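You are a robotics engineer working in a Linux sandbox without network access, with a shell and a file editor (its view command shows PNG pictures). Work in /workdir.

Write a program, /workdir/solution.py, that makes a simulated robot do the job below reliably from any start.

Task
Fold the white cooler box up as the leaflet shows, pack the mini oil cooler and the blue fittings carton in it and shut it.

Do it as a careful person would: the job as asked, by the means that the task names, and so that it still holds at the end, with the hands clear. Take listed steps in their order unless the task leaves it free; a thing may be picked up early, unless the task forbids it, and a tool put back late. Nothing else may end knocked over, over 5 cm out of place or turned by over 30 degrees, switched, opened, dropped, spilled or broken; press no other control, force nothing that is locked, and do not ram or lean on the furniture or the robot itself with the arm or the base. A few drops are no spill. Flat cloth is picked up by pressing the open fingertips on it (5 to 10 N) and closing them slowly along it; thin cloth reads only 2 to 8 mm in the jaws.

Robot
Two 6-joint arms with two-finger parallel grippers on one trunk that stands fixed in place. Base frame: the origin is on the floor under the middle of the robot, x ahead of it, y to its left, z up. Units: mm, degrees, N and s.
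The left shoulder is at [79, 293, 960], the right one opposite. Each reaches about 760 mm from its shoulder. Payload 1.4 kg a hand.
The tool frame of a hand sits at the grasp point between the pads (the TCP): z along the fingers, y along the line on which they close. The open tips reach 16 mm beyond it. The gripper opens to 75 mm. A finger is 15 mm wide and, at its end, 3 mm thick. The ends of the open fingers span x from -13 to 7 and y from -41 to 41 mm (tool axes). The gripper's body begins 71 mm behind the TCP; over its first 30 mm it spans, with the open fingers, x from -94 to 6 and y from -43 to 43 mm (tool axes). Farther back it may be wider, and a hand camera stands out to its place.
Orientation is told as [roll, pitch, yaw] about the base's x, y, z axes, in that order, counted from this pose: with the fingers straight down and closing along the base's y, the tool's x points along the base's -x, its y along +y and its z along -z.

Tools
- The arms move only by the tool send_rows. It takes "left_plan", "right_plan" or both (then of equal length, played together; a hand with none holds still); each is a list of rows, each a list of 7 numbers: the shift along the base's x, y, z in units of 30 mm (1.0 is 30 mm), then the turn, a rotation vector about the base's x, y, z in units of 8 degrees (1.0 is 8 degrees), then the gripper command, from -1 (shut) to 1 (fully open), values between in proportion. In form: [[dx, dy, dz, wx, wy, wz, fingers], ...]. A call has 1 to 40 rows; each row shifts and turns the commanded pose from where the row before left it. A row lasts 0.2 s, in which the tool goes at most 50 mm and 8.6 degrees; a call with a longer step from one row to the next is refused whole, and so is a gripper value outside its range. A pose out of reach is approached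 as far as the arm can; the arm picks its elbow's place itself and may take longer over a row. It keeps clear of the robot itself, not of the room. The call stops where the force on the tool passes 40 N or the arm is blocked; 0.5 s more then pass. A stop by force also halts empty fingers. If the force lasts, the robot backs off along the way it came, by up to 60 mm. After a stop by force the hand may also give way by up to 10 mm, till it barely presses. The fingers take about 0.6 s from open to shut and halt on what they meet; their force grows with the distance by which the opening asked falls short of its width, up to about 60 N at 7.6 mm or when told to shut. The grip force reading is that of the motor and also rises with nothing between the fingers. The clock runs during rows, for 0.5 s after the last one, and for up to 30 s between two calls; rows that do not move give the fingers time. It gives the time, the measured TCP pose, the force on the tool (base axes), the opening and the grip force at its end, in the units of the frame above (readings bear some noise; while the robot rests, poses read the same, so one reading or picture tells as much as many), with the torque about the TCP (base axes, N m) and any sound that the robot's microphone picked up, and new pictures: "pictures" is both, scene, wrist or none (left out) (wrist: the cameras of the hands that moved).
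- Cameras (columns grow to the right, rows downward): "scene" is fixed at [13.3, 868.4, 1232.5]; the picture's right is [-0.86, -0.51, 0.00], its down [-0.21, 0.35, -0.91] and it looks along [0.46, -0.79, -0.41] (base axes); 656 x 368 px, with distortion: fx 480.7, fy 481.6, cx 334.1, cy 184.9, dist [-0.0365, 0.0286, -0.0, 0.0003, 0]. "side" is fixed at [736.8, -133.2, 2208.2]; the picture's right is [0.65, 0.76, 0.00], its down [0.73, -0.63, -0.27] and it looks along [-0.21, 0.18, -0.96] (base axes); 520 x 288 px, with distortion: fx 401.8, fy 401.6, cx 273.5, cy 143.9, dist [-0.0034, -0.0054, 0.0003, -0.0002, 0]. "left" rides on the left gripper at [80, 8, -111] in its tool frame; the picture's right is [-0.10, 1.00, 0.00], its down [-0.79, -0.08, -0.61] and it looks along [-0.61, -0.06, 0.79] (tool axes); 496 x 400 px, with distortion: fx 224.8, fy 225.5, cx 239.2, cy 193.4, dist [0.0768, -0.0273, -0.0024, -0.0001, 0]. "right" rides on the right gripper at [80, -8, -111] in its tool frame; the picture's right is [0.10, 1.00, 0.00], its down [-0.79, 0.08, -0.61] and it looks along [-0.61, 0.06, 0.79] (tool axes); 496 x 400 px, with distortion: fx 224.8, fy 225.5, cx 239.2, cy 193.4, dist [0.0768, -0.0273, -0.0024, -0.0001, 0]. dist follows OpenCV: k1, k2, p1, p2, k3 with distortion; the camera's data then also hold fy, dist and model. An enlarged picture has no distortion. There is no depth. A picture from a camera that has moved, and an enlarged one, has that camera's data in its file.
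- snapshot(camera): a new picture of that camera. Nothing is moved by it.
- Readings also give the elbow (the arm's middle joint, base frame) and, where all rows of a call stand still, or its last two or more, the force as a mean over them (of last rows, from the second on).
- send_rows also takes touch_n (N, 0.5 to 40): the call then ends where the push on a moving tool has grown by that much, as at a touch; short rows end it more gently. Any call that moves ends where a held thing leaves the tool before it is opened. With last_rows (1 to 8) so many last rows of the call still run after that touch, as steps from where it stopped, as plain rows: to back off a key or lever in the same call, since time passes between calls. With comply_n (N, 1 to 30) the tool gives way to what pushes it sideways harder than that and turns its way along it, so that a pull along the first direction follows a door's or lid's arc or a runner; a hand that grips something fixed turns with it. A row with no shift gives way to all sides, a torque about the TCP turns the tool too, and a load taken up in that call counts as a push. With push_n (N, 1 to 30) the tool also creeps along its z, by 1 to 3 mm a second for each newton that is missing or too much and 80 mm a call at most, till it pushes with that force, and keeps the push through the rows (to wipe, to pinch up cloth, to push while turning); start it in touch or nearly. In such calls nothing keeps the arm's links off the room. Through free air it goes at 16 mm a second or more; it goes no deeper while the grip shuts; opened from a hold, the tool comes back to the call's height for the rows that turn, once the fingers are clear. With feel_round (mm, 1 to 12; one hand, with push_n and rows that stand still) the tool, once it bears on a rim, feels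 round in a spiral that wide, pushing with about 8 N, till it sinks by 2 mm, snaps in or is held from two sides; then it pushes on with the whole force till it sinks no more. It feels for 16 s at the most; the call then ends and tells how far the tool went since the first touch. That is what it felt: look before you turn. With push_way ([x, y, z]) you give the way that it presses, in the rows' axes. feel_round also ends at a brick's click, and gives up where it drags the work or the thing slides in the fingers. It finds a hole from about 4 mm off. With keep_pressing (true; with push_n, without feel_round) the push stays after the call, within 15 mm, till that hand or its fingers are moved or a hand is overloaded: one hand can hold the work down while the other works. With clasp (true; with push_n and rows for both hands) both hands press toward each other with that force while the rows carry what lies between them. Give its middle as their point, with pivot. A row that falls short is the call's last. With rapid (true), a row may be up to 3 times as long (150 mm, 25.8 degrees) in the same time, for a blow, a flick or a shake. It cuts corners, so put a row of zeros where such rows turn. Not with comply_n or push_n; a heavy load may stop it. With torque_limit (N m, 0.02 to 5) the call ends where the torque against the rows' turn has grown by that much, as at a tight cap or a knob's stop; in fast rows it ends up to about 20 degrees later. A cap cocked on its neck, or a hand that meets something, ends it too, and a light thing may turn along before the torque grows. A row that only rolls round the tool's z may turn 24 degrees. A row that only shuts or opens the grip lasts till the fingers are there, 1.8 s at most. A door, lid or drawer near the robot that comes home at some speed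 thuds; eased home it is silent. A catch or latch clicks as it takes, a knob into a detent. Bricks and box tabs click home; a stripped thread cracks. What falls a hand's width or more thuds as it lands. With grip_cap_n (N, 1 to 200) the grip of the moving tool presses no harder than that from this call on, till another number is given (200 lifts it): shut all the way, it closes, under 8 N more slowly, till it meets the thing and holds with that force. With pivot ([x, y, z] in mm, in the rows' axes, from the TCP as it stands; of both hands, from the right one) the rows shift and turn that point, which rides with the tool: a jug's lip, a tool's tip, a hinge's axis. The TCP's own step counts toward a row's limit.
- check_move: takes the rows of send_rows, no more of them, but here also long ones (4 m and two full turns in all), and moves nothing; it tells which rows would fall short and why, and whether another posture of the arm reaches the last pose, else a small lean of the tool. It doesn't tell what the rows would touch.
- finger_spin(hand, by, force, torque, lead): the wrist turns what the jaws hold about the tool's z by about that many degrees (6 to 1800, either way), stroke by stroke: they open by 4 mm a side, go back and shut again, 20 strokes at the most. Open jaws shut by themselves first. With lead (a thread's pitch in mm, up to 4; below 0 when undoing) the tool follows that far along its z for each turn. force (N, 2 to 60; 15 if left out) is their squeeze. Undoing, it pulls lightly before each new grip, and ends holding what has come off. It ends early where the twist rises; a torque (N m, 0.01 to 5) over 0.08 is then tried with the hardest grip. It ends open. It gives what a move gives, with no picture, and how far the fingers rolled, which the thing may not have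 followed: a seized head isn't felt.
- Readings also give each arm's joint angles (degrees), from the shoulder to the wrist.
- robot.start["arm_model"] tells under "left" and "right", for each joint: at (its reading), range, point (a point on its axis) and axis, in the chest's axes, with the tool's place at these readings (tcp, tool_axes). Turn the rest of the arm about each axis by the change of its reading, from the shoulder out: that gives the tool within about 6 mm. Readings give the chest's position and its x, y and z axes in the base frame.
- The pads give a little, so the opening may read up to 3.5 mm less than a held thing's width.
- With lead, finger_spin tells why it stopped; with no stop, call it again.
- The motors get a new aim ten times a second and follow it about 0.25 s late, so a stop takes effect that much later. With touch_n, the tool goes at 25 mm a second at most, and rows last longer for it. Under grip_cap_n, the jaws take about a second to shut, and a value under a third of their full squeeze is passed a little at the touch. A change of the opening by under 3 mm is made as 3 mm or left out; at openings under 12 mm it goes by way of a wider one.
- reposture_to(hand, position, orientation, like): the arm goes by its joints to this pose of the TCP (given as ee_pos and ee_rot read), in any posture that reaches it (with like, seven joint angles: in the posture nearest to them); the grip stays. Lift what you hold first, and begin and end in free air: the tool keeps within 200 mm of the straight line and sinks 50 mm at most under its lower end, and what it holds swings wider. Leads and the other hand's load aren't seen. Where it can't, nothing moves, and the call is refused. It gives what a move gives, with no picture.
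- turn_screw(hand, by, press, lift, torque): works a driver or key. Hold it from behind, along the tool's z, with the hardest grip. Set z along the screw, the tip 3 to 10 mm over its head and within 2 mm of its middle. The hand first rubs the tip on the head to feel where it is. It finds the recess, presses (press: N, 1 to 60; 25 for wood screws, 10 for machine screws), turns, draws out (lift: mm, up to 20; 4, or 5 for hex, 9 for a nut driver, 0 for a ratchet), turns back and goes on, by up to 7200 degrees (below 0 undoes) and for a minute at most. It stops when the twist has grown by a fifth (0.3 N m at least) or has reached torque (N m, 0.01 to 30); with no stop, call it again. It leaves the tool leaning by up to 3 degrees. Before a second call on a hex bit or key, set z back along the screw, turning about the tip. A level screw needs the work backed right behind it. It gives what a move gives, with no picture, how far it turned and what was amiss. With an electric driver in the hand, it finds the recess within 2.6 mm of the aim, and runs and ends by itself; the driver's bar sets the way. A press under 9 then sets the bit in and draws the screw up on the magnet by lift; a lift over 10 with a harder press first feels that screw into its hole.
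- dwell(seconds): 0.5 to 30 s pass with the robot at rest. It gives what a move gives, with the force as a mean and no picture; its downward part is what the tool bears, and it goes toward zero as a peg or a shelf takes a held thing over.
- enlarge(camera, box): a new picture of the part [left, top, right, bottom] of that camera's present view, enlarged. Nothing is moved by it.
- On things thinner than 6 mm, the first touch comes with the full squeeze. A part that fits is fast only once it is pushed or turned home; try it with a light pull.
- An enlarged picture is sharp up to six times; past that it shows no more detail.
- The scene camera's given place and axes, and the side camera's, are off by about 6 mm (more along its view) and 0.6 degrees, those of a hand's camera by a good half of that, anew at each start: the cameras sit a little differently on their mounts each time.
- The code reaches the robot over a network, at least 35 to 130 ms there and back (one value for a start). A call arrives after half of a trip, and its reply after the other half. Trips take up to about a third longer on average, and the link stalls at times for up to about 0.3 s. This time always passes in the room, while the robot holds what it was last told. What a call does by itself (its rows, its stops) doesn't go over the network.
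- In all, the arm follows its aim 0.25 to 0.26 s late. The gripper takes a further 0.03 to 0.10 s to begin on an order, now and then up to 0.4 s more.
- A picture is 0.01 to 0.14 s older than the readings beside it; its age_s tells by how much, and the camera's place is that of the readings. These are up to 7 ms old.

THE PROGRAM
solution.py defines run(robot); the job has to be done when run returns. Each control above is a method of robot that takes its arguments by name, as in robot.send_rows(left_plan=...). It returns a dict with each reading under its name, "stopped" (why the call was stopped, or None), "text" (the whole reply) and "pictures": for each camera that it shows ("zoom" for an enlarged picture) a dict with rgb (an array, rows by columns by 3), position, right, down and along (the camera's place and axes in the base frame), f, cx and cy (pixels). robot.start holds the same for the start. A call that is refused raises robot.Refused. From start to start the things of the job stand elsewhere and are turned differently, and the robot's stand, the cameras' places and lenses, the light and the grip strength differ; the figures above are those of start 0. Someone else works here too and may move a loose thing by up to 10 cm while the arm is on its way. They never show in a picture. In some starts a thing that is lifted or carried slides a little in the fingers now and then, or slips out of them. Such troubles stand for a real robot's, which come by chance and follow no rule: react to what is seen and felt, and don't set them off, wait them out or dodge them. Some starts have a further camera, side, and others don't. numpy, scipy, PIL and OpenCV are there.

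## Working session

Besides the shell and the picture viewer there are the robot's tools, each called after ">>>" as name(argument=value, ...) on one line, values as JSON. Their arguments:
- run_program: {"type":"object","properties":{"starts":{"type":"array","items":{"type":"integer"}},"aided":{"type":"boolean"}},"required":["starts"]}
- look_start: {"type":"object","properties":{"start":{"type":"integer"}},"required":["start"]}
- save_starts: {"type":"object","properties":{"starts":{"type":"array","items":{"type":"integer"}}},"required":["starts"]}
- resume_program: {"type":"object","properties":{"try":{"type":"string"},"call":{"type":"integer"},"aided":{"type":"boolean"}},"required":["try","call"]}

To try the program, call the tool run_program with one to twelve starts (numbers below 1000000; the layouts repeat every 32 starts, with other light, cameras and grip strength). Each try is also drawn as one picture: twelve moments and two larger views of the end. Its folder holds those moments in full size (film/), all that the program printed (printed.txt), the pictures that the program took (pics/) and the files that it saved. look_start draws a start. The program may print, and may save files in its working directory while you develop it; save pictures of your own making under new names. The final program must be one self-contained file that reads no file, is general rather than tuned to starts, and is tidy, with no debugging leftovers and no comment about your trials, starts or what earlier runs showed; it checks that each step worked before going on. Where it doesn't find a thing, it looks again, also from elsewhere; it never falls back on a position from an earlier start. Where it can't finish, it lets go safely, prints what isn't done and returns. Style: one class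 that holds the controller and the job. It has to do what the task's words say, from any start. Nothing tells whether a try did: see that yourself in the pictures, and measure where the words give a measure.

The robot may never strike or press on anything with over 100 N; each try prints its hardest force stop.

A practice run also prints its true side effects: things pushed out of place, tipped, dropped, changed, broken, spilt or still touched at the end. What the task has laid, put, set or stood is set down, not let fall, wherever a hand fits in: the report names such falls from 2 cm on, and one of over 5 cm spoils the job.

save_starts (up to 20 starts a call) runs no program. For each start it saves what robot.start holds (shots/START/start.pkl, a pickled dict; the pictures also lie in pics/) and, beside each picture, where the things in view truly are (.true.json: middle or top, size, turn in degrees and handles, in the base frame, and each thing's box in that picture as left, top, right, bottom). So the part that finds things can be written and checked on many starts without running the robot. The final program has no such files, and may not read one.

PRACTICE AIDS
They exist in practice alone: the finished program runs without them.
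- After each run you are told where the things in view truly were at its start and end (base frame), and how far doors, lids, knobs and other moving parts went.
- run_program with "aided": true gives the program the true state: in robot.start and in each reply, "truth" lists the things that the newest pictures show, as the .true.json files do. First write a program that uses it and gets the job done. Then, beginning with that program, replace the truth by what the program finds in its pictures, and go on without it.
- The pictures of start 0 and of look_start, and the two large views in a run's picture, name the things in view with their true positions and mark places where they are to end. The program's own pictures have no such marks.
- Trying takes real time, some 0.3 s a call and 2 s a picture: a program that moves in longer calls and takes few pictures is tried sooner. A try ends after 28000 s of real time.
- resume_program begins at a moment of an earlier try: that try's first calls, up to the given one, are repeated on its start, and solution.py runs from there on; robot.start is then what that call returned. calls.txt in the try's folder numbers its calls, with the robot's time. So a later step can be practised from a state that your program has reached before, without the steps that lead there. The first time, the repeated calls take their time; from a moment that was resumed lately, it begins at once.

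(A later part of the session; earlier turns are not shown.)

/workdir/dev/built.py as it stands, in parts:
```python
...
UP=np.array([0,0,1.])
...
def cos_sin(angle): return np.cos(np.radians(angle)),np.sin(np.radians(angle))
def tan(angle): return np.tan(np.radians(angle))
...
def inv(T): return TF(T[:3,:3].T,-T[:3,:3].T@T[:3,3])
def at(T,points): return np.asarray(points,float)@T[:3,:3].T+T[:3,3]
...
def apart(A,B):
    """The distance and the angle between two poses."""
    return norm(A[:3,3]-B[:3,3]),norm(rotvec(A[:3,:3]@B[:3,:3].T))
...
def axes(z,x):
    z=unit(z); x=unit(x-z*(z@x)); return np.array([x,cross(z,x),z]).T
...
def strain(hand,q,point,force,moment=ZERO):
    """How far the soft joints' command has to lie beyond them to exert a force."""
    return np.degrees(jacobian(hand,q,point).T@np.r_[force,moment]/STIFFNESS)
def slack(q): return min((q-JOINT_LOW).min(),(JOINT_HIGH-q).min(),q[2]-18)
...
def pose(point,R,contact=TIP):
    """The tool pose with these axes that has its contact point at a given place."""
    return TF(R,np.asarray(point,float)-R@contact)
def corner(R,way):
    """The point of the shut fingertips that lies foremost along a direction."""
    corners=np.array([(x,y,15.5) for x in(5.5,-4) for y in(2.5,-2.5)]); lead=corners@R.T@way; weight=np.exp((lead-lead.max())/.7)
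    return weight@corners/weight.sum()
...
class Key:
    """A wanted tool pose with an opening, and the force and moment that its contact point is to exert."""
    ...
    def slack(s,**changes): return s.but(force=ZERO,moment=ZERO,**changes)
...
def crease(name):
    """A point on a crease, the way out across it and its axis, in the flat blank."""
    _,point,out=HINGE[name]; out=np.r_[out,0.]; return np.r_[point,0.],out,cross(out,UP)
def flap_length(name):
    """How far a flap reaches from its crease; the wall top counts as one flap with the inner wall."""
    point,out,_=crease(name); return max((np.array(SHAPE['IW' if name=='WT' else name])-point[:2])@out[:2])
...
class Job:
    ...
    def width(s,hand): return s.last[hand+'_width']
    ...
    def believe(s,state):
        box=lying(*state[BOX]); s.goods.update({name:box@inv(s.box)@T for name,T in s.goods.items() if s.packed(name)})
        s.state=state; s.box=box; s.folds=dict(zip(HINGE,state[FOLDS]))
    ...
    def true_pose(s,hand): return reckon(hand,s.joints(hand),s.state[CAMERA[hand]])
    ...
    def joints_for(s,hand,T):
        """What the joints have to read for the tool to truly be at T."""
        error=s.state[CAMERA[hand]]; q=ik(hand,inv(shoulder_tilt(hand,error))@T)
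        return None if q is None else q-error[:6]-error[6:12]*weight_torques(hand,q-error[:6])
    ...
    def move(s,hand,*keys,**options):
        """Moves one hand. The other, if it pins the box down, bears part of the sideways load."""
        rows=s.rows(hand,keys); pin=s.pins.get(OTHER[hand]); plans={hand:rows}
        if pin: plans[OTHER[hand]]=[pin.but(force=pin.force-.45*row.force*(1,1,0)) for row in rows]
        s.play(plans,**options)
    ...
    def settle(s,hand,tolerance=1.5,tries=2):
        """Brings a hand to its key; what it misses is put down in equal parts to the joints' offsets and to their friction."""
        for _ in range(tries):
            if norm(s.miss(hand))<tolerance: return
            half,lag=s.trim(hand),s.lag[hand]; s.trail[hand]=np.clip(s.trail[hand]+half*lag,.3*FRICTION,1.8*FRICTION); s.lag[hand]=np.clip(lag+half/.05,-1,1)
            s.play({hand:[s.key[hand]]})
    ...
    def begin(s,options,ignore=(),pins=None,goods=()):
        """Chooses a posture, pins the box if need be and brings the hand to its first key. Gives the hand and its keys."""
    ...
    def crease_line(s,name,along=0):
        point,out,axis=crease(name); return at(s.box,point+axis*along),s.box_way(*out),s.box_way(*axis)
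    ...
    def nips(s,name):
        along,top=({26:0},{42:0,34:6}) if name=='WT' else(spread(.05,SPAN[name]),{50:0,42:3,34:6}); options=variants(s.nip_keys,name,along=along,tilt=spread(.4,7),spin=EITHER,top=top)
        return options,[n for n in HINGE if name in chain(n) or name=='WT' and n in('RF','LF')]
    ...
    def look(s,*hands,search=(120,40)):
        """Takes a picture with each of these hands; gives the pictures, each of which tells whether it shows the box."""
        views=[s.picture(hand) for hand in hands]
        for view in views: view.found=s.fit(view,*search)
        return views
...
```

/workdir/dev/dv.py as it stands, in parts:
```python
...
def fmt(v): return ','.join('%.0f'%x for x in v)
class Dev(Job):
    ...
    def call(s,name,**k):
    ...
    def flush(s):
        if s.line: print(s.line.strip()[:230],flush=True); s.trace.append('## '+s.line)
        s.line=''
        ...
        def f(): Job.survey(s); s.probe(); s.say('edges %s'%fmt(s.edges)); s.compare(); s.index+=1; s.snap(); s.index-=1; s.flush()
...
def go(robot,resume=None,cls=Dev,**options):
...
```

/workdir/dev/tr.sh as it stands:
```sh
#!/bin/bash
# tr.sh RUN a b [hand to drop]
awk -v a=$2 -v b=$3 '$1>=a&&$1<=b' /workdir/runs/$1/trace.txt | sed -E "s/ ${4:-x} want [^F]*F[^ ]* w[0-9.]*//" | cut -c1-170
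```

```bash
cd /workdir; for r in "1 286 300" "1 319 331" "0 319 334" "3 303 314" "3 331 345"; do set -- $r; echo "start $1"; dev/tr.sh 072_start$1 $2 $3 l | cut -c1-130; done
```

```text
start 1
286 t473 r want 20,-135,45 at 19,-135,45 F-1,-0,-0 w37.1 |  B341,51,7 t0
288 t474 r want 20,-135,45 at 19,-135,44 F1,-1,-1 w37.1 |  B341,51,7 t0
289 t475 r want 20,-135,45 at 22,-135,46 F1,0,0 w37.1 |  B341,51,7 t0
290 t476 r want 20,-135,45 at 20,-135,45 F0,1,-0 w37.1 |  B341,51,7 t0
291 t477 r want 20,-114,58 at 20,-115,58 F-0,1,0 w37.1 | FW44 B341,51,7 t0
292 t478 r want 20,-59,70 at 19,-63,67 F1,2,0 w37.1 | LF89 IW7 WT22 FW88 RF89 B341,51,7 t0
293 t479 r want 20,-50,63 at 19,-53,61 F2,4,-4 w37.1 | LF96 IW12 WT36 FW91 RF97 B341,51,7 t0
294 t481 r want 20,-49,54 at 19,-54,58 F1,2,-9 w30.6 | LF97 IW13 WT41 RF98 B341,51,7 t0
295 t482 r want 20,-48,45 at 19,-50,50 F2,-0,-8 w30.6 | LS84 LF99 IW14 WT65 RF99 B341,51,7 t0
296 t484 r want 20,-48,36 at 19,-51,38 F2,1,-9 w30.6 | LS91 LF93 IW16 WT98 RF93 RS90 B342,51,7 t0
297 t486 r want 20,-47,24 at 19,-49,37 F1,3,-15 w30.2 | IW21 B342,51,7 t0
298 t487 r want 20,-61,22 at 19,-54,36 F2,4,-8 w11.9 | LF91 IW57 RF90 B342,51,7 t0
299 t488 r want 20,-62,21 at 19,-53,35 F3,6,-12 w12.2 |  B342,51,7 t0
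300 t490 r want 20,-63,20 at 19,-53,34 F2,6,-13 w13.0 |  B342,51,7 t0
start 1
319 t524 r want 0,-91,70 at 2,-90,71 F1,-0,-1 w36.7 |  B342,50,7 t0
320 t524 r want 0,-91,70 at 1,-92,70 F-1,-1,1 w36.7 |  B342,50,7 t0
321 t526 r want 0,-75,57 at -2,-77,57 F2,2,-1 w36.7 | WT61 B342,50,7 t0
322 t527 r want 0,-45,46 at -3,-49,47 F3,2,-5 w37.1 | LS88 LF109 IW35 WT70 FW80 RF104 RS87 B342,50,7 t0
323 t528 r want -0,-46,53 at -2,-50,47 F0,0,-4 w37.1 |  B342,50,7 t0
324 t530 r want -0,-49,54 at -2,-57,46 F0,0,-4 w30.2 | LS90 LF98 IW37 WT76 FW71 RF90 RS89 B342,50,7 t0
325 t531 r want -0,-48,45 at -2,-58,44 F2,1,-9 w30.2 | LF96 WT78 FW69 RF88 B342,50,7 t0
326 t532 r want -0,-48,36 at -3,-58,43 F1,1,-12 w30.2 |  B342,50,7 t0
327 t534 r want -0,-47,24 at -3,-56,43 F3,4,-19 w29.9 | IW42 WT75 RF90 B342,50,7 t0
328 t536 r want -0,-61,22 at -3,-60,43 F1,5,-15 w18.7 | LS92 LF97 IW67 WT56 FW77 B342,50,7 t0
329 t538 r want -0,-61,22 at -2,-56,44 F3,5,-11 w6.5 | LS90 LF90 IW129 WT26 FW90 RS87 B342,50,7 t0
330 t539 r want -0,-62,21 at -3,-56,43 F2,3,-16 w6.5 | IW128 WT33 B342,50,7 t0
331 t540 r want -0,-63,20 at -2,-56,41 F2,3,-16 w6.8 | IW126 WT39 B342,50,7 t0
start 0
319 t522 r want 20,-136,44 at 20,-136,46 F1,0,-1 w37.4 |  B346,60,9 t0
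321 t524 r want 20,-136,44 at 20,-136,45 F-1,-0,-1 w37.4 |  B346,60,9 t0
322 t525 r want 20,-116,58 at 20,-113,55 F0,1,1 w37.2 | FW46 B346,60,9 t0
323 t526 r want 20,-59,70 at 20,-59,70 F3,2,0 w37.2 | LF91 FW90 WT18 IW10 RF91 B346,60,9 t0
324 t528 r want 20,-50,63 at 19,-51,64 F1,4,-3 w37.4 | LF98 FW91 WT31 IW18 RF97 B346,60,9 t0
325 t529 r want 20,-49,54 at 19,-50,58 F3,2,-7 w30.7 | WT38 IW20 B346,60,9 t0
326 t531 r want 20,-48,45 at 19,-48,50 F1,-1,-8 w30.7 | WT58 IW22 RF98 B346,60,9 t0
327 t532 r want 20,-48,36 at 19,-51,34 F1,0,-8 w30.7 | LS90 LF91 FW89 WT98 IW25 RS90 RF91 B346,60,9 t0
328 t534 r want 20,-47,24 at 17,-45,19 F0,0,-7 w30.7 | IW46 B346,60,9 t0
329 t535 r want 20,-61,22 at 17,-52,18 F2,3,-2 w18.9 | LF90 WT97 IW62 RF90 B346,60,9 t0
330 t538 r want 20,-61,22 at 18,-55,20 F1,4,-1 w9.2 | LS88 FW90 WT70 IW108 RS88 B346,60,9 t0
331 t539 r want 20,-62,21 at 18,-56,18 F3,6,-6 w9.0 | WT72 B346,61,9 t0
332 t541 r want 20,-63,20 at 18,-57,17 F4,7,-4 w11.3 | WT79 IW101 B347,61,9 t0
333 t542 r want 20,-62,21 at 19,-56,19 F-2,2,-1 w9.0 | WT78 IW103 B347,61,9 t0
334 t545 r want 20,-62,76 at 21,-61,75 F-2,-0,1 w31.9 | FW90 IW102 B347,61,9 t0
start 3
303 t481 r want 20,-137,43 at 20,-137,43 F0,0,-1 w37.2 |  B360,51,2 t0
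305 t482 r want 20,-137,43 at 20,-137,42 F1,0,0 w37.2 |  B360,51,2 t0
306 t483 r want 20,-117,56 at 21,-118,59 F-1,1,2 w37.2 | FW42 B360,51,2 t0
307 t484 r want 20,-58,70 at 19,-63,66 F2,2,-2 w36.9 | LF89 IW11 WT20 FW88 RF89 B360,51,2 t0
308 t486 r want 20,-50,63 at 19,-54,61 F3,4,-5 w37.2 | LF104 IW17 WT32 FW92 RF100 B360,51,2 t0
309 t487 r want 20,-49,54 at 20,-54,58 F1,1,-9 w31.5 | IW19 WT37 B360,51,2 t0
310 t489 r want 20,-48,45 at 20,-51,52 F-1,-0,-11 w31.5 | IW20 WT54 B360,51,2 t0
311 t490 r want 20,-48,36 at 20,-50,49 F1,0,-13 w28.8 | LF101 IW23 WT62 RS84 B360,51,2 t0
312 t491 r want 20,-47,24 at 20,-48,47 F2,4,-18 w28.5 | IW25 WT65 LS85 RS85 B360,51,2 t0
313 t493 r want 20,-61,22 at 21,-53,47 F1,3,-12 w0.0 | LF96 IW11 WT74 LS88 RF96 RS87 B360,51,2 t0
314 t495 |  B360,51,2 t0
start 3
332 t523 r want 20,-112,67 at 22,-112,70 F-0,-1,1 w36.6 |  B358,79,2 t0
333 t524 r want 20,-112,67 at 20,-111,69 F1,1,-0 w36.6 |  B358,79,2 t0
334 t524 r want 20,-112,67 at 20,-112,66 F1,0,-1 w36.6 |  B358,79,2 t0
335 t526 r want 20,-88,66 at 21,-90,68 F1,1,-0 w36.3 | FW57 B358,80,2 t0
336 t527 r want 20,-49,61 at 20,-53,61 F1,3,-3 w36.6 | LF90 IW12 WT50 FW88 RF92 B358,80,2 t0
337 t528 r want 20,-51,63 at 20,-52,59 F-0,3,-2 w36.6 | LF91 IW13 WT54 RF93 B358,80,2 t0
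338 t529 r want 20,-49,54 at 20,-55,52 F2,1,-5 w32.4 | LF90 IW16 WT66 FW85 RF91 B358,80,2 t0
339 t531 r want 20,-48,45 at 21,-54,44 F1,1,-6 w29.7 | IW20 WT86 FW83 LS88 RF89 RS88 B358,80,2 t0
340 t532 r want 20,-48,36 at 20,-54,40 F2,2,-12 w29.7 | IW24 WT90 FW84 LS90 RS90 B358,80,2 t0
341 t534 r want 20,-47,24 at 19,-47,20 F-2,-3,-5 w29.7 | IW50 WT97 FW89 B358,80,2 t0
342 t535 r want 20,-61,22 at 18,-53,15 F2,3,2 w19.8 | IW64 WT95 B358,80,2 t0
343 t537 r want 20,-61,22 at 18,-57,17 F3,4,2 w8.7 | IW110 WT70 FW90 RS89 B358,80,2 t0
344 t538 r want 20,-62,21 at 18,-58,15 F4,7,-4 w9.3 | IW105 WT75 B358,80,2 t0
345 t540 r want 20,-63,20 at 19,-58,16 F6,9,-4 w10.8 | IW100 WT80 BW1 B358,80,3 t1
```

```bash
cd /workdir; cat > dev/e7.py <<'E'
from dv import *
class X(Dev):
    def tell(s,hand,tag,name='WT'):
        T=inv(s.box)@s.true_pose(hand); w=s.width(hand); point,out,axis=crease(name); sg=np.sign(T[:3,1]@out); f=lambda k:at(T,(0,k*sg*w/2,16))-point
        a,b=f(-1),f(1); s.trace.append('## %s w%.1f in(%.1f,%.1f) out(%.1f,%.1f) phi%.1f WT%.1f IW%.1f FW%.1f F%s g%.1f B%s'%(tag,w,a@out,a[2],b@out,b[2],np.degrees(np.arcsin(T[2,1]*sg)),s.tf['WT'],s.tf['IW'],s.tf['FW'],fmt(-s.box[:3,:3].T@s.last[hand+'_wrist_force']),s.last[hand+'_grip_force'],np.round(s.tb,1)))
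    def nk(s,name,along,tilt,spin,inset=6):
        point,out,axis=s.crease_line(name,along*spin); wide=flap_length(name)+inset+7
        def key(angle,width,press=0,side=0,outer=0,up=0,**more):
            cos,sin=cos_sin(angle); R=axes(out*sin-UP*cos+axis*tan(tilt),spin*axis)
            contact=np.array([corner(R,-UP)[0],-np.sign(R[:,1]@out)*(width/2+1.5+np.clip(angle/5,-1.5,1.5)),16])
            return Key(pose(point-out*inset+UP*(up+1.5),R,contact),-press*UP-side*out,width,contact,moment=-axis*outer*width/1000,**more)
        return key,wide
    def work(s):
        hand,keys=s.begin(*s.nips('WT')); s.flush()
        for a0,o1,o2,cap in((-3,6,4,11.5),(-1,2,2,11.5),(0,0,0,11.5),(-5,6,6,11.5),(-1,2,2,15)):
            key,wide=s.nk('WT',26,0,1); grip=partial(key,width=wide-9,press=22,side=4.8,shut=True); s.trace.append('## --- %s'%((a0,o1,o2,cap),))
            s.move(hand,key(a0,wide,up=12)); s.settle(hand); s.look(hand,search=(0,0)); key,wide=s.nk('WT',26,0,1); grip=partial(key,width=wide-9,press=22,side=4.8,shut=True)
            s.move(hand,key(a0,wide,up=12)); s.settle(hand); s.tell(hand,'air ')
            s.move(hand,key(a0,wide,1.5,rows=4),key(a0,wide,22,outer=o1,rows=3)); s.tell(hand,'down')
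            s.move(hand,grip(a0,outer=o2,rows=6),grip_cap_n=cap); s.tell(hand,'shut')
            s.move(hand,grip(5,outer=-1,rows=2)); s.tell(hand,'5   ')
            s.move(hand,grip(11,outer=-3,rows=2)); s.tell(hand,'11  '); s.call('dwell',seconds=3); s.tell(hand,'wait')
            s.move(hand,grip(0,rows=2)); s.move(hand,key(0,wide,22,rows=2),key(0,wide,rows=2),key(0,wide,up=14),grip_cap_n=200)
        s.line=''
E
cat > solution.py <<'E'
import sys; sys.path.insert(0,'/workdir/dev')
from e7 import *
def run(robot): go(robot,resume=['072'],cls=X)
E
grep -n "^235\b\|^ *235" runs/072_start4/calls.txt
```

```text
235:235 388.3 s snapshot
```

>>> resume_program(try="072_start4", call=235, aided=true)

```text
start 4: the program ran to its end; ended at 479 s after 73 calls; force stops 0; side effects: none; picture: runs/073_start4/film.png
truly, at the start (base frame, mm): white cooler box middle [341.0, 77.0, 741.0], turned -64.0 degrees; mini oil cooler middle [477.0, -191.0, 753.0], turned 104.0 degrees; white cooler box inside top [342.0, 78.0, 743.0], turned -64.0 degrees; blue fittings carton middle [317.0, -184.0, 753.0], turned 137.0 degrees; white cooler box left side middle [291.0, 179.0, 741.0], turned to 0.0 degrees (shut 90.0, open 0.0); white cooler box front wall middle [256.0, 35.0, 741.0], turned to -0.0 degrees (shut 90.0, open 0.0); white cooler box left front ear middle [204.0, 137.0, 741.0], turned to -0.0 degrees (shut 90.0, open 0.0); white cooler box back wall middle [425.0, 118.0, 741.0], turned to -0.0 degrees (shut 90.0, open 0.0); white cooler box left back ear middle [375.0, 220.0, 741.0], turned to 0.0 degrees (shut 90.0, open 0.0); white cooler box wall top middle [233.0, 24.0, 741.0], turned to -0.0 degrees (shut 90.0, open 0.0);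 white cooler box inner wall middle [210.0, 13.0, 741.0], turned to -0.0 degrees (shut 90.0, open 0.0); white cooler box right side middle [391.0, -26.0, 741.0], turned to 0.0 degrees (shut 90.0, open 0.0); white cooler box right front ear middle [304.0, -68.0, 741.0], turned to -0.0 degrees (shut 90.0, open 0.0); white cooler box right back ear middle [475.0, 16.0, 741.0], turned to 0.0 degrees (shut 90.0, open 0.0); white cooler box lid middle [505.0, 157.0, 741.0], turned to -0.0 degrees (shut 90.0, open 0.0); white cooler box left lid wing middle [462.0, 252.0, 741.0], turned to 0.0 degrees (shut 90.0, open 0.0)
truly, at the end (base frame, mm): white cooler box middle [359.0, 52.0, 742.0], turned 4.0 degrees; mini oil cooler middle [499.0, -218.0, 753.0], turned 1.0 degrees; white cooler box inside top [359.0, 54.0, 743.0], turned 4.0 degrees; blue fittings carton middle [304.0, -221.0, 753.0], turned -180.0 degrees; white cooler box inner wall middle [369.0, -93.0, 743.0], turned to 1.3 degrees (shut 90.0, open 0.0); white cooler box wall top middle [367.0, -68.0, 742.0], turned to 1.4 degrees (shut 90.0, open 0.0); white cooler box front wall middle [366.0, -42.0, 742.0], turned to -0.0 degrees (shut 90.0, open 0.0); white cooler box left front ear middle [298.0, -22.0, 767.0], turned to 87.5 degrees (shut 90.0, open 0.0); white cooler box right front ear middle [429.0, -13.0, 767.0], turned to 87.1 degrees (shut 90.0, open 0.0); white cooler box left side middle [265.0, 46.0, 764.0], turned to 83.4 degrees (shut 90.0, open 0.0); white cooler box right side middle [453.0, 58.0, 764.0], turned to 83.5 degrees (shut 90.0, open 0.0); white cooler box left back ear middle [286.0, 117.0, 767.0], turned to 86.9 degrees (shut 90.0, open 0.0); white cooler box right back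 ear middle [423.0, 126.0, 767.0], turned to 87.1 degrees (shut 90.0, open 0.0); white cooler box back wall middle [353.0, 146.0, 741.0], turned to 0.0 degrees (shut 90.0, open 0.0); white cooler box lid middle [347.0, 235.0, 741.0], turned to -0.0 degrees (shut 90.0, open 0.0); white cooler box left lid wing middle [243.0, 231.0, 742.0], turned to 0.4 degrees (shut 90.0, open 0.0)
truly, parts that move: white cooler box left side turns from 90 (shut) to 0 (open) degrees: 0 at the start, 0 to 141.2 on the way, 83.4 at the end; white cooler box front wall turns from 90 (shut) to 0 (open) degrees: -0 at the start, -0.2 to 0.3 on the way, -0 at the end; white cooler box left front ear turns from 90 (shut) to 0 (open) degrees: -0 at the start, -10.5 to 151.7 on the way, 87.5 at the end; white cooler box back wall turns from 90 (shut) to 0 (open) degrees: -0 at the start, -0.6 to 0.3 on the way, 0 at the end; white cooler box left back ear turns from 90 (shut) to 0 (open) degrees: 0 at the start, -10.8 to 151.1 on the way, 86.9 at the end; white cooler box wall top turns from 90 (shut) to 0 (open) degrees: -0 at the start, -0 to 8.7 on the way, 1.4 at the end; white cooler box inner wall turns from 90 (shut) to 0 (open) degrees: -0 at the start, -0 to 10.9 on the way, 1.3 at the end; white cooler box right side turns from 90 (shut) to 0 (open) degrees: 0 at the start, 0 to 141.1 on the way, 83.5 at the end
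 DONE t479 real 119
```

```bash
cd /workdir; cut -c1-130 runs/073_start4/steps.txt
```

```text
 nipWT:L(26,0,1,42) l90 l78
--- (-3, 6, 4, 11.5)
air  w63.3 in(-4.1,15.3) out(59.1,12.2) phi-2.8 WT0.3 IW0.0 FW0.1 F1,-0,0 g0.0 B[359.2  49.4   3.3]
down w63.0 in(-5.2,-0.9) out(57.7,-4.0) phi-2.8 WT0.3 IW0.0 FW0.1 F0,-2,-20 g0.1 B[359.2  49.4   3.3]
shut w52.8 in(-4.8,-2.0) out(47.9,-5.1) phi-3.4 WT0.6 IW0.0 FW-0.1 F-1,7,-21 g15.3 B[359.4  46.4   3.5]
5    w52.5 in(-5.8,-2.1) out(46.6,1.2) phi3.6 WT4.8 IW4.4 FW-0.2 F-1,7,-20 g14.1 B[359.4  46.4   3.5]
11   w52.1 in(-6.8,-2.2) out(44.6,6.2) phi9.2 WT8.2 IW7.8 FW-0.2 F0,6,-20 g12.8 B[359.4  46.4   3.5]
wait w52.1 in(-7.0,-2.2) out(44.4,6.2) phi9.2 WT8.2 IW7.8 FW-0.2 F0,5,-21 g11.7 B[359.4  46.6   3.5]
--- (-1, 2, 2, 11.5)
air  w63.3 in(-6.1,11.3) out(57.2,10.2) phi-1.0 WT1.4 IW1.2 FW-0.0 F-1,3,0 g0.1 B[359.4  48.2   3.7]
down w63.3 in(-6.7,-0.8) out(56.6,-2.5) phi-1.5 WT1.4 IW1.2 FW-0.1 F1,1,-21 g0.4 B[359.4  48.2   3.7]
shut w56.0 in(-9.0,-1.4) out(46.9,-3.7) phi-2.3 WT2.0 IW1.3 FW-0.2 F0,6,-21 g13.8 B[359.4  48.    3.7]
5    w55.6 in(-10.8,-1.8) out(44.8,0.8) phi2.7 WT5.2 IW4.8 FW-0.2 F-0,6,-21 g12.3 B[359.4  48.2   3.7]
11   w55.6 in(-11.8,-1.9) out(43.2,6.0) phi8.2 WT8.6 IW8.2 FW-0.2 F-1,6,-22 g9.8 B[359.4  48.2   3.7]
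wait w55.6 in(-12.0,-2.0) out(43.0,5.8) phi8.1 WT8.7 IW8.2 FW-0.2 F-1,5,-22 g10.2 B[359.4  48.4   3.5]
--- (0, 0, 0, 11.5)
air  w63.3 in(-5.1,12.6) out(58.2,12.5) phi-0.1 WT1.4 IW1.3 FW-0.0 F-0,1,0 g0.0 B[359.4  48.6   3.5]
down w63.3 in(-7.1,-1.1) out(56.1,-1.9) phi-0.8 WT1.4 IW1.3 FW-0.1 F1,-0,-21 g0.1 B[359.4  48.6   3.5]
shut w56.0 in(-11.1,-2.0) out(44.9,-3.5) phi-1.5 WT2.0 IW1.3 FW-0.2 F-1,6,-21 g9.0 B[359.4  48.6   3.5]
5    w56.0 in(-12.0,-2.1) out(43.9,0.1) phi2.3 WT4.4 IW3.8 FW-0.2 F-1,6,-21 g8.3 B[359.4  48.6   3.5]
11   w53.9 in(-11.8,-1.9) out(41.5,5.9) phi8.4 WT8.0 IW7.9 FW-0.2 F0,6,-21 g12.9 B[359.4  48.6   3.5]
wait w53.9 in(-11.9,-2.0) out(41.4,6.0) phi8.5 WT8.0 IW7.9 FW-0.2 F0,6,-21 g12.3 B[359.4  48.6   3.5]
--- (-5, 6, 6, 11.5)
air  w63.0 in(-2.8,16.6) out(60.0,11.7) phi-4.5 WT1.4 IW1.3 FW-0.0 F-1,1,0 g0.1 B[359.4  49.4   3.5]
down w62.6 in(-3.3,0.9) out(59.1,-3.9) phi-4.4 WT1.4 IW1.3 FW-0.0 F-1,-1,-20 g0.0 B[359.4  49.4   3.5]
shut w44.8 in(2.3,-1.3) out(47.0,-4.4) phi-4.0 WT0.1 IW1.3 FW-0.2 F1,2,-20 g13.5 B[359.4  47.2   3.7]
5    w44.4 in(0.4,-2.1) out(44.7,1.2) phi4.3 WT2.4 IW7.8 FW-0.2 F-1,7,-20 g12.7 B[359.4  47.2   3.7]
11   w44.4 in(-0.8,-1.8) out(43.0,5.8) phi9.9 WT5.4 IW10.9 FW-0.2 F-0,6,-19 g12.1 B[359.4  47.2   3.7]
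wait w44.4 in(-1.1,-1.9) out(42.7,5.7) phi9.8 WT5.4 IW10.9 FW-0.2 F-0,5,-20 g11.6 B[359.4  47.4   3.5]
--- (-1, 2, 2, 15)
air  w62.6 in(-4.9,14.4) out(57.7,13.3) phi-1.0 WT0.5 IW0.7 FW-0.1 F1,-1,0 g0.0 B[359.   50.4   4.1]
down w63.0 in(-6.6,-1.2) out(56.4,-3.0) phi-1.7 WT0.6 IW0.6 FW-0.1 F0,-1,-22 g1.0 B[359.   50.4   4.1]
shut w54.2 in(-10.4,-2.0) out(43.7,-4.6) phi-2.8 WT1.1 IW0.6 FW-0.1 F-1,6,-22 g11.1 B[359.   50.4   4.1]
5    w53.9 in(-11.5,-2.3) out(42.4,-0.2) phi2.2 WT4.2 IW3.6 FW-0.2 F-1,6,-22 g10.0 B[359.   50.4   4.1]
11   w53.5 in(-12.3,-2.2) out(40.6,5.3) phi8.1 WT7.8 IW7.3 FW-0.2 F0,5,-20 g15.7 B[359.   50.4   4.1]
wait w53.2 in(-12.2,-2.2) out(40.5,5.3) phi8.1 WT7.8 IW7.3 FW-0.2 F-0,5,-21 g15.2 B[359.   50.6   4.1]
 DONE
```

```bash
cd /workdir; cat >> dev/e7.py <<'E'
class Y(X):
    def work(s):
        hand,keys=s.begin(*s.nips('WT')); s.flush(); a0,o1,o2,cap,inset,angles=s.v
        key,wide=s.nk('WT',26,0,1,inset); grip=partial(key,width=wide-9,press=22,side=4.8,shut=True); s.trace.append('## --- %s'%(s.v,))
        s.move(hand,key(a0,wide,up=12)); s.settle(hand)
        s.move(hand,key(a0,wide,1.5,rows=4),key(a0,wide,22,outer=o1,rows=3)); s.tell(hand,'down')
        s.move(hand,grip(a0,outer=o2,rows=6),grip_cap_n=cap); s.tell(hand,'shut')
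        for a in angles: s.move(hand,grip(a,outer=-4)); s.tell(hand,'%4d'%a)
        s.call('dwell',seconds=3); s.tell(hand,'wait'); s.move(hand,key(a,wide+5,22,rows=2),key(a-15,wide+8,rows=2),key(0,wide+8,up=35),grip_cap_n=200); s.tell(hand,'free')
        s.line=''
E
cat > solution.py <<'E'
import sys; sys.path.insert(0,'/workdir/dev')
from e7 import *
def run(robot): go(robot,resume=['072'],cls=Y,v=(-1,2,2,11.5,6,(11,17,23,29,35,42)))
E
```

```text
(no output)
```

>>> resume_program(try="072_start4", call=235, aided=true)

```text
start 4: the program ran to its end; ended at 417 s after 22 calls; force stops 0; side effects: none; picture: runs/074_start4/film.png
truly, at the start (base frame, mm): white cooler box middle [341.0, 77.0, 741.0], turned -64.0 degrees; mini oil cooler middle [477.0, -191.0, 753.0], turned 104.0 degrees; white cooler box inside top [342.0, 78.0, 743.0], turned -64.0 degrees; blue fittings carton middle [317.0, -184.0, 753.0], turned 137.0 degrees; white cooler box left side middle [291.0, 179.0, 741.0], turned to 0.0 degrees (shut 90.0, open 0.0); white cooler box front wall middle [256.0, 35.0, 741.0], turned to -0.0 degrees (shut 90.0, open 0.0); white cooler box left front ear middle [204.0, 137.0, 741.0], turned to -0.0 degrees (shut 90.0, open 0.0); white cooler box back wall middle [425.0, 118.0, 741.0], turned to -0.0 degrees (shut 90.0, open 0.0); white cooler box left back ear middle [375.0, 220.0, 741.0], turned to 0.0 degrees (shut 90.0, open 0.0); white cooler box wall top middle [233.0, 24.0, 741.0], turned to -0.0 degrees (shut 90.0, open 0.0); white cooler box inner wall middle [210.0, 13.0, 741.0], turned to -0.0 degrees (shut 90.0, open 0.0); white cooler box right side middle [391.0, -26.0, 741.0], turned to 0.0 degrees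 (shut 90.0, open 0.0); white cooler box right front ear middle [304.0, -68.0, 741.0], turned to -0.0 degrees (shut 90.0, open 0.0); white cooler box right back ear middle [475.0, 16.0, 741.0], turned to 0.0 degrees (shut 90.0, open 0.0); white cooler box lid middle [505.0, 157.0, 741.0], turned to -0.0 degrees (shut 90.0, open 0.0); white cooler box left lid wing middle [462.0, 252.0, 741.0], turned to 0.0 degrees (shut 90.0, open 0.0)
truly, at the end (base frame, mm): white cooler box middle [360.0, 53.0, 742.0], turned 3.0 degrees; mini oil cooler middle [499.0, -218.0, 753.0], turned 1.0 degrees; white cooler box inside top [359.0, 54.0, 743.0], turned 3.0 degrees; blue fittings carton middle [304.0, -221.0, 753.0], turned -180.0 degrees; white cooler box inner wall middle [368.0, -93.0, 742.0], turned to -0.5 degrees (shut 90.0, open 0.0); white cooler box wall top middle [366.0, -67.0, 742.0], turned to 0.9 degrees (shut 90.0, open 0.0); white cooler box front wall middle [365.0, -41.0, 742.0], turned to -0.0 degrees (shut 90.0, open 0.0); white cooler box left front ear middle [298.0, -20.0, 767.0], turned to 87.5 degrees (shut 90.0, open 0.0); white cooler box right front ear middle [429.0, -14.0, 767.0], turned to 85.6 degrees (shut 90.0, open 0.0); white cooler box left side middle [266.0, 47.0, 764.0], turned to 83.4 degrees (shut 90.0, open 0.0); white cooler box right side middle [453.0, 58.0, 764.0], turned to 83.6 degrees (shut 90.0, open 0.0); white cooler box left back ear middle [287.0, 118.0, 767.0], turned to 86.9 degrees (shut 90.0, open 0.0); white cooler box right back ear middle [424.0, 126.0, 767.0], turned to 87.2 degrees (shut 90.0, open 0.0); white cooler box back wall middle [354.0, 147.0, 742.0], turned to 0.0 degrees (shut 90.0, open 0.0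); white cooler box lid middle [349.0, 236.0, 742.0], turned to -0.0 degrees (shut 90.0, open 0.0); white cooler box left lid wing middle [245.0, 233.0, 742.0], turned to 0.4 degrees (shut 90.0, open 0.0)
truly, parts that move: white cooler box left side turns from 90 (shut) to 0 (open) degrees: 0 at the start, 0 to 83.5 on the way, 83.4 at the end; white cooler box front wall turns from 90 (shut) to 0 (open) degrees: -0 at the start, -0.2 to 0.1 on the way, -0 at the end; white cooler box left front ear turns from 90 (shut) to 0 (open) degrees: -0 at the start, -0 to 87.8 on the way, 87.5 at the end; white cooler box back wall turns from 90 (shut) to 0 (open) degrees: -0 at the start, -0.2 to -0 on the way, 0 at the end; white cooler box left back ear turns from 90 (shut) to 0 (open) degrees: 0 at the start, 0 to 87 on the way, 86.9 at the end; white cooler box wall top turns from 90 (shut) to 0 (open) degrees: -0 at the start, -0 to 10.6 on the way, 0.9 at the end; white cooler box inner wall turns from 90 (shut) to 0 (open) degrees: -0 at the start, -0.5 to 10.3 on the way, -0.5 at the end; white cooler box right side turns from 90 (shut) to 0 (open) degrees: 0 at the start, 0 to 83.6 on the way, 83.6 at the end
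 DONE t417 real 35
```

```bash
cd /workdir; cut -c1-130 runs/074_start4/steps.txt
```

```text
 nipWT:L(26,0,1,42) l87 l74
--- (-1, 2, 2, 11.5, 6, (11, 17, 23, 29, 35, 42))
down w63.3 in(-5.2,-1.1) out(58.0,-2.1) phi-0.9 WT0.7 IW0.0 FW-0.0 F-1,1,-20 g0.1 B[359.2  49.4   3.3]
shut w52.5 in(-8.3,-2.4) out(44.2,-4.3) phi-2.1 WT1.2 IW0.0 FW-0.1 F-1,7,-20 g9.0 B[359.2  49.2   3.2]
  11 w50.0 in(-8.1,-2.4) out(41.2,5.9) phi9.5 WT7.3 IW7.6 FW-0.2 F0,4,-20 g10.3 B[359.2  49.4   3.3]
  17 w49.7 in(-9.1,-2.1) out(38.9,10.5) phi14.7 WT10.6 IW10.3 FW-0.2 F-0,6,-18 g9.3 B[359.2  49.6   3.3]
  23 w45.8 in(-7.5,-1.3) out(35.2,15.2) phi21.1 WT5.7 IW6.1 FW-0.2 F-1,3,-14 g0.1 B[359.2  50.4   3.3]
  29 w0.0 in(-2.8,-1.0) out(-2.8,-1.0) phi24.3 WT0.7 IW-0.5 FW-0.1 F-0,2,-13 g22.4 B[359.8  46.6   3.3]
  35 w0.0 in(-2.6,-0.6) out(-2.6,-0.6) phi30.0 WT0.7 IW-0.5 FW-0.1 F-1,2,-12 g22.5 B[359.8  46.6   3.3]
  42 w0.0 in(-2.6,-0.8) out(-2.6,-0.8) phi37.0 WT0.7 IW-0.5 FW-0.1 F-2,3,-12 g22.1 B[359.8  46.6   3.3]
wait w0.0 in(-2.8,-1.1) out(-2.8,-1.1) phi36.9 WT0.7 IW-0.5 FW-0.1 F-1,5,-10 g22.2 B[359.8  46.8   3.2]
free w72.1 in(-7.0,38.2) out(65.1,38.4) phi0.2 WT0.9 IW-0.5 FW-0.0 F2,-1,-1 g0.0 B[359.8  52.8   3.2]
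 DONE
```

```bash
cd /workdir; cat > /tmp/t.py <<'E'
import sys; sys.path.insert(0,'/workdir/dev')
from e7 import *
s=X(None,('072_start4',235))
def row(h,name,along,tilt,spin):
    key,wide=s.nk(name,along,tilt,spin); out=[]
    for a in(0,15,25,35,42,50):
        k=key(a,wide-9,22,4.8,-4); q=s.joints_for(h,k.T)
        if q is None: out.append('--'); continue
        g=strain(h,q,k.contact,k.force,k.moment); out.append('%3d/%3d'%(apart(fk(h,q+g),fk(h,q))[0],min(slack(q+g),slack(q))))
    return ' '.join(out)
for place in((359,49,3),(360,110,3),(360,150,-10),(400,100,20),(400,-20,0),(420,60,40),(380,110,-48),(375,135,-85),(528,70,54)):
    st=s.state.copy(); st[BOX]=place; s.believe(st)
    for h in HANDS:
        for spin in(1,-1):
            r=row(h,'WT',26,0,spin)
            if '--' not in r[:24] and '/-' not in r[:24].replace(' ',''): print(place,h[0],spin,r)
E
OMP_NUM_THREADS=1 python3 /tmp/t.py
```

```text
(359, 49, 3) l 1  89/ 24 112/ 45 128/ 57 139/ 62 144/ 56 145/ 50
(359, 49, 3) r 1  40/ 51  51/ 36  69/ 25  89/ 11 103/  0 118/-16
(360, 110, 3) l 1  76/ 37  97/ 53 110/ 63 119/ 59 122/ 53 121/ 46
(360, 110, 3) r 1  50/ 45  59/ 27  77/ 12  98/ -9 -- --
(360, 150, -10) l 1  58/ 46  74/ 59  83/ 62  89/ 53  91/ 46  92/ 38
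(360, 150, -10) r 1  55/ 45  63/ 20  83/  0 -- -- --
(400, 100, 20) l 1  94/ 19 120/ 44 137/ 56 151/ 62 157/ 60 160/ 55
(400, 100, 20) r 1  68/ 32  74/ 20  86/  7 -- -- --
(400, -20, 0) r 1  39/ 52  49/ 40  66/ 30  84/ 19  98/  9 111/ -2
(420, 60, 40) r 1  83/  0  92/ 15 100/ 17 109/ 14 115/  9 --
(380, 110, -48) l 1  40/ 52  49/ 51  59/ 48  72/ 44  81/ 39  91/ 32
(380, 110, -48) r 1  61/ 19  60/ 19  77/  9  98/-14 -- --
(380, 110, -48) r -1  53/ 39  56/ 26  75/  7 -- -- --
(375, 135, -85) l 1  19/ 38  43/ 49  66/ 38  89/ 26 103/ 18 118/  7
```

```bash
cd /workdir; cat > /tmp/t.py <<'E'
import sys; sys.path.insert(0,'/workdir/dev')
from e7 import *
s=X(None,('072_start4',235))
def row(h,name,along,tilt,spin):
    key,wide=s.nk(name,along,tilt,spin); out=[]
    for a in(0,15,25,35,42,50):
        k=key(a,wide-9,22,4.8,-4); q=s.joints_for(h,k.T)
        if q is None: out.append('   --  '); continue
        g=strain(h,q,k.contact,k.force,k.moment); out.append('%3d/%3d'%(apart(fk(h,q+g),fk(h,q))[0],min(slack(q+g),slack(q))))
    return ' '.join(out)
for name,h,al,sp,place,res in(('LS','left',0,-1,(394,209,-75),19),('RS','left',0,1,(386,224,-103),25),('LS','right',48,-1,(427,12,-46),25),('RS','left',0,-1,(367,51,-50),'blocked'),('RS','right',48,1,(363,56,-51),'left 19'),('LS','left',0,-1,(375,126,-84),'40N 20'),('RS','left',0,1,(379,110,-49),12),('RS','left',0,-1,(379,110,-49),'blocked'),('LS','left',0,-1,(362,131,-84),26),('RW','left',0,-1,(525,60,52),26),('LW','left',0,1,(528,58,51),27),('TK','left',0,1,(528,58,52),22),
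   ('RS','right',0,1,(379,110,-49),''),('RS','right',48,1,(379,110,-49),''),('RS','right',-48,1,(379,110,-49),''),('RS','left',48,1,(379,110,-49),''),('RS','left',-48,1,(379,110,-49),''),('RS','right',0,1,(375,40,-52),''),('RS','right',0,1,(350,0,-60),''),('RS','right',0,1,(350,-40,-40),''),('WT','right',26,1,(360,20,5),''),('WT','right',26,1,(370,0,5),'')):
    st=s.state.copy(); st[BOX]=place; s.believe(st); print(name,h[0],'%3d %2d'%(al,sp),'%-16s'%(place,),row(h,name,al,0,sp),res)
E
OMP_NUM_THREADS=1 python3 /tmp/t.py; dev/tr.sh 072_start3 31 35;  dev/tr.sh 072_start3 75 89; grep STOPTEXT runs/072_start3/trace.txt | cut -c1-330
```

```text
LS l   0 -1 (394, 209, -75)   32/ 56  43/ 48  58/ 41  76/ 32  89/ 25 102/ 16 19
RS l   0  1 (386, 224, -103)  48/ 49  59/ 54  66/ 55  75/ 51  81/ 44  88/ 36 25
LS r  48 -1 (427, 12, -46)    71/ 33  79/ 36  86/ 36  94/ 34 101/ 32 108/ 27 25
RS l   0 -1 (367, 51, -50)   109/ 22 147/ 22 175/ 22 200/ 22 214/ 22 226/ 23 blocked
RS r  48  1 (363, 56, -51)    61/ 39  69/ 38  77/ 36  88/ 31  96/ 26 105/ 19 left 19
LS l   0 -1 (375, 126, -84)   32/ 55  44/ 46  61/ 37  80/ 28  93/ 20 106/  9 40N 20
RS l   0  1 (379, 110, -49)   94/ 29 125/ 50 147/ 50 165/ 49 174/ 49 180/ 43 12
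RS l   0 -1 (379, 110, -49)  104/ 17 143/ 16 170/ 16 195/ 17 209/ 17 220/ 18 blocked
LS l   0 -1 (362, 131, -84)   30/ 57  42/ 48  59/ 40  79/ 30  92/ 22 105/ 12 26
RW l   0 -1 (525, 60, 52)     57/ 46  71/ 56  79/ 62  85/ 55  88/ 47  91/ 39 26
LW l   0  1 (528, 58, 51)     38/ 53  48/ 50  60/ 46  74/ 41  84/ 35  94/ 27 27
TK l   0  1 (528, 58, 52)     29/ 13  45/ 14  68/ 14  91/ 15 105/  7 119/ -3 22
RS r   0  1 (379, 110, -49)     --      --      --      --      --      --   
RS r  48  1 (379, 110, -49)   75/ 27  82/ 24  90/ 20 101/ 13 109/  1    --   
RS r -48  1 (379, 110, -49)     --      --      --      --      --      --   
RS l  48  1 (379, 110, -49)   94/ 32 127/ 44 151/ 44 170/ 44 180/ 43 187/ 38 
RS l -48  1 (379, 110, -49)   96/ 24 125/ 46 145/ 55 162/ 55 169/ 54 174/ 50 
RS r   0  1 (375, 40, -52)    74/ 28  82/ 27  90/ 25 100/ 20 107/ 15 116/  4 
RS r   0  1 (350, 0, -60)     57/ 42  65/ 39  74/ 35  86/ 29  95/ 23 105/ 14 
RS r   0  1 (350, -40, -40)   68/ 39  78/ 46  86/ 50  93/ 53  97/ 46 102/ 37 
WT r  26  1 (360, 20, 5)      38/ 53  48/ 40  65/ 30  85/ 18  98/  8 112/ -3 
WT r  26  1 (370, 0, 5)       38/ 53  48/ 41  64/ 32  83/ 21  96/ 12 110/  0 
32 t43 l want -85,0,13 at -85,1,14 F-0,2,0 w58.5 |  B375,126,-84 t0
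33 t45 l want -85,0,1 at -87,1,-0 F-1,-1,-20 w57.9 |  B375,126,-84 t0
34 STOPTEXT time: 48.4 | left_ee_pos: [359.5, 222.3, 772.5] | left_ee_rot: [43.0, 0.3, 5.6] | left_wrist_force: [-0.7, -0.5, 0.2] | left_moment: [0.06, 0.02, -0.06] | lef
34 t48 l want -85,0,2 at -90,-3,4 F-0,1,-0 w37.5 | LS20 B375,124,-84 t0
35 t50 l want -93,-1,49 at -85,1,38 F1,0,1 w49.5 |  B376,121,-84 t0
75 t102 l want 85,-0,13 at 88,0,15 F-1,-0,-1 w57.9 |  B379,110,-49 t0
76 t103 l want 85,-0,13 at 87,1,14 F-1,-0,0 w57.9 |  B379,110,-49 t0
77 t105 l want 85,-0,1 at 84,1,-2 F0,-1,-22 w57.6 |  B379,110,-49 t0
78 t108 l want 85,0,2 at 75,-0,-12 F-2,-0,-9 w24.6 | RS12 B379,110,-49 t0
80 t115 l want 86,-0,36 at 86,2,34 F3,1,-0 w66.3 |  B378,112,-49 t0
81 t116 l want 86,-0,70 at 88,2,67 F-4,-1,0 w66.3 |  B378,112,-49 t0
83 t123 l want 86,-0,72 at 84,2,68 F0,-1,0 w58.2 r want 320,-289,158 at 319,-289,159 F1,0,-0 w0.0 |  B378,112,-49 t0
85 t124 l want 86,0,13 at 86,-0,13 F0,-0,-1 w58.2 |  B378,112,-49 t0
87 t126 l want 85,0,13 at 86,-1,13 F1,1,-1 w58.2 |  B378,112,-49 t0
88 t128 l want 86,-0,1 at 83,-2,-2 F2,0,-22 w57.6 |  B378,112,-49 t0
89 STOPTEXT time: 131.7 | left_ee_pos: [435.7, 31.6, 783.6] | left_ee_rot: [52.7, -0.2, -139.3] | left_wrist_force: [1.1, 0.2, 0.6] | left_moment: [-0.01, -0.02, -0.04] |
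89 t132 l want 86,-0,2 at 87,-1,4 F-1,-1,-1 w34.8 | RS29 B380,110,-50 t0
34 STOPTEXT time: 48.4 | left_ee_pos: [359.5, 222.3, 772.5] | left_ee_rot: [43.0, 0.3, 5.6] | left_wrist_force: [-0.7, -0.5, 0.2] | left_moment: [0.06, 0.02, -0.06] | left_width: 37.5 | left_grip_force: 0.0 | left_joint angles: [27.7, 54.4, 0.0, 87.0, 65.9, 124.6, 41.8] | left_elbow: [267.9, 191.0, 1113.9] | right_ee_pos: [365.1
89 STOPTEXT time: 131.7 | left_ee_pos: [435.7, 31.6, 783.6] | left_ee_rot: [52.7, -0.2, -139.3] | left_wrist_force: [1.1, 0.2, 0.6] | left_moment: [-0.01, -0.02, -0.04] | left_width: 34.8 | left_grip_force: 0.2 | left_joint angles: [37.5, 37.9, 0.0, 136.8, -46.7, 80.5, -97.1] | left_elbow: [203.9, 189.0, 1167.8] | right_ee_pos: 
```

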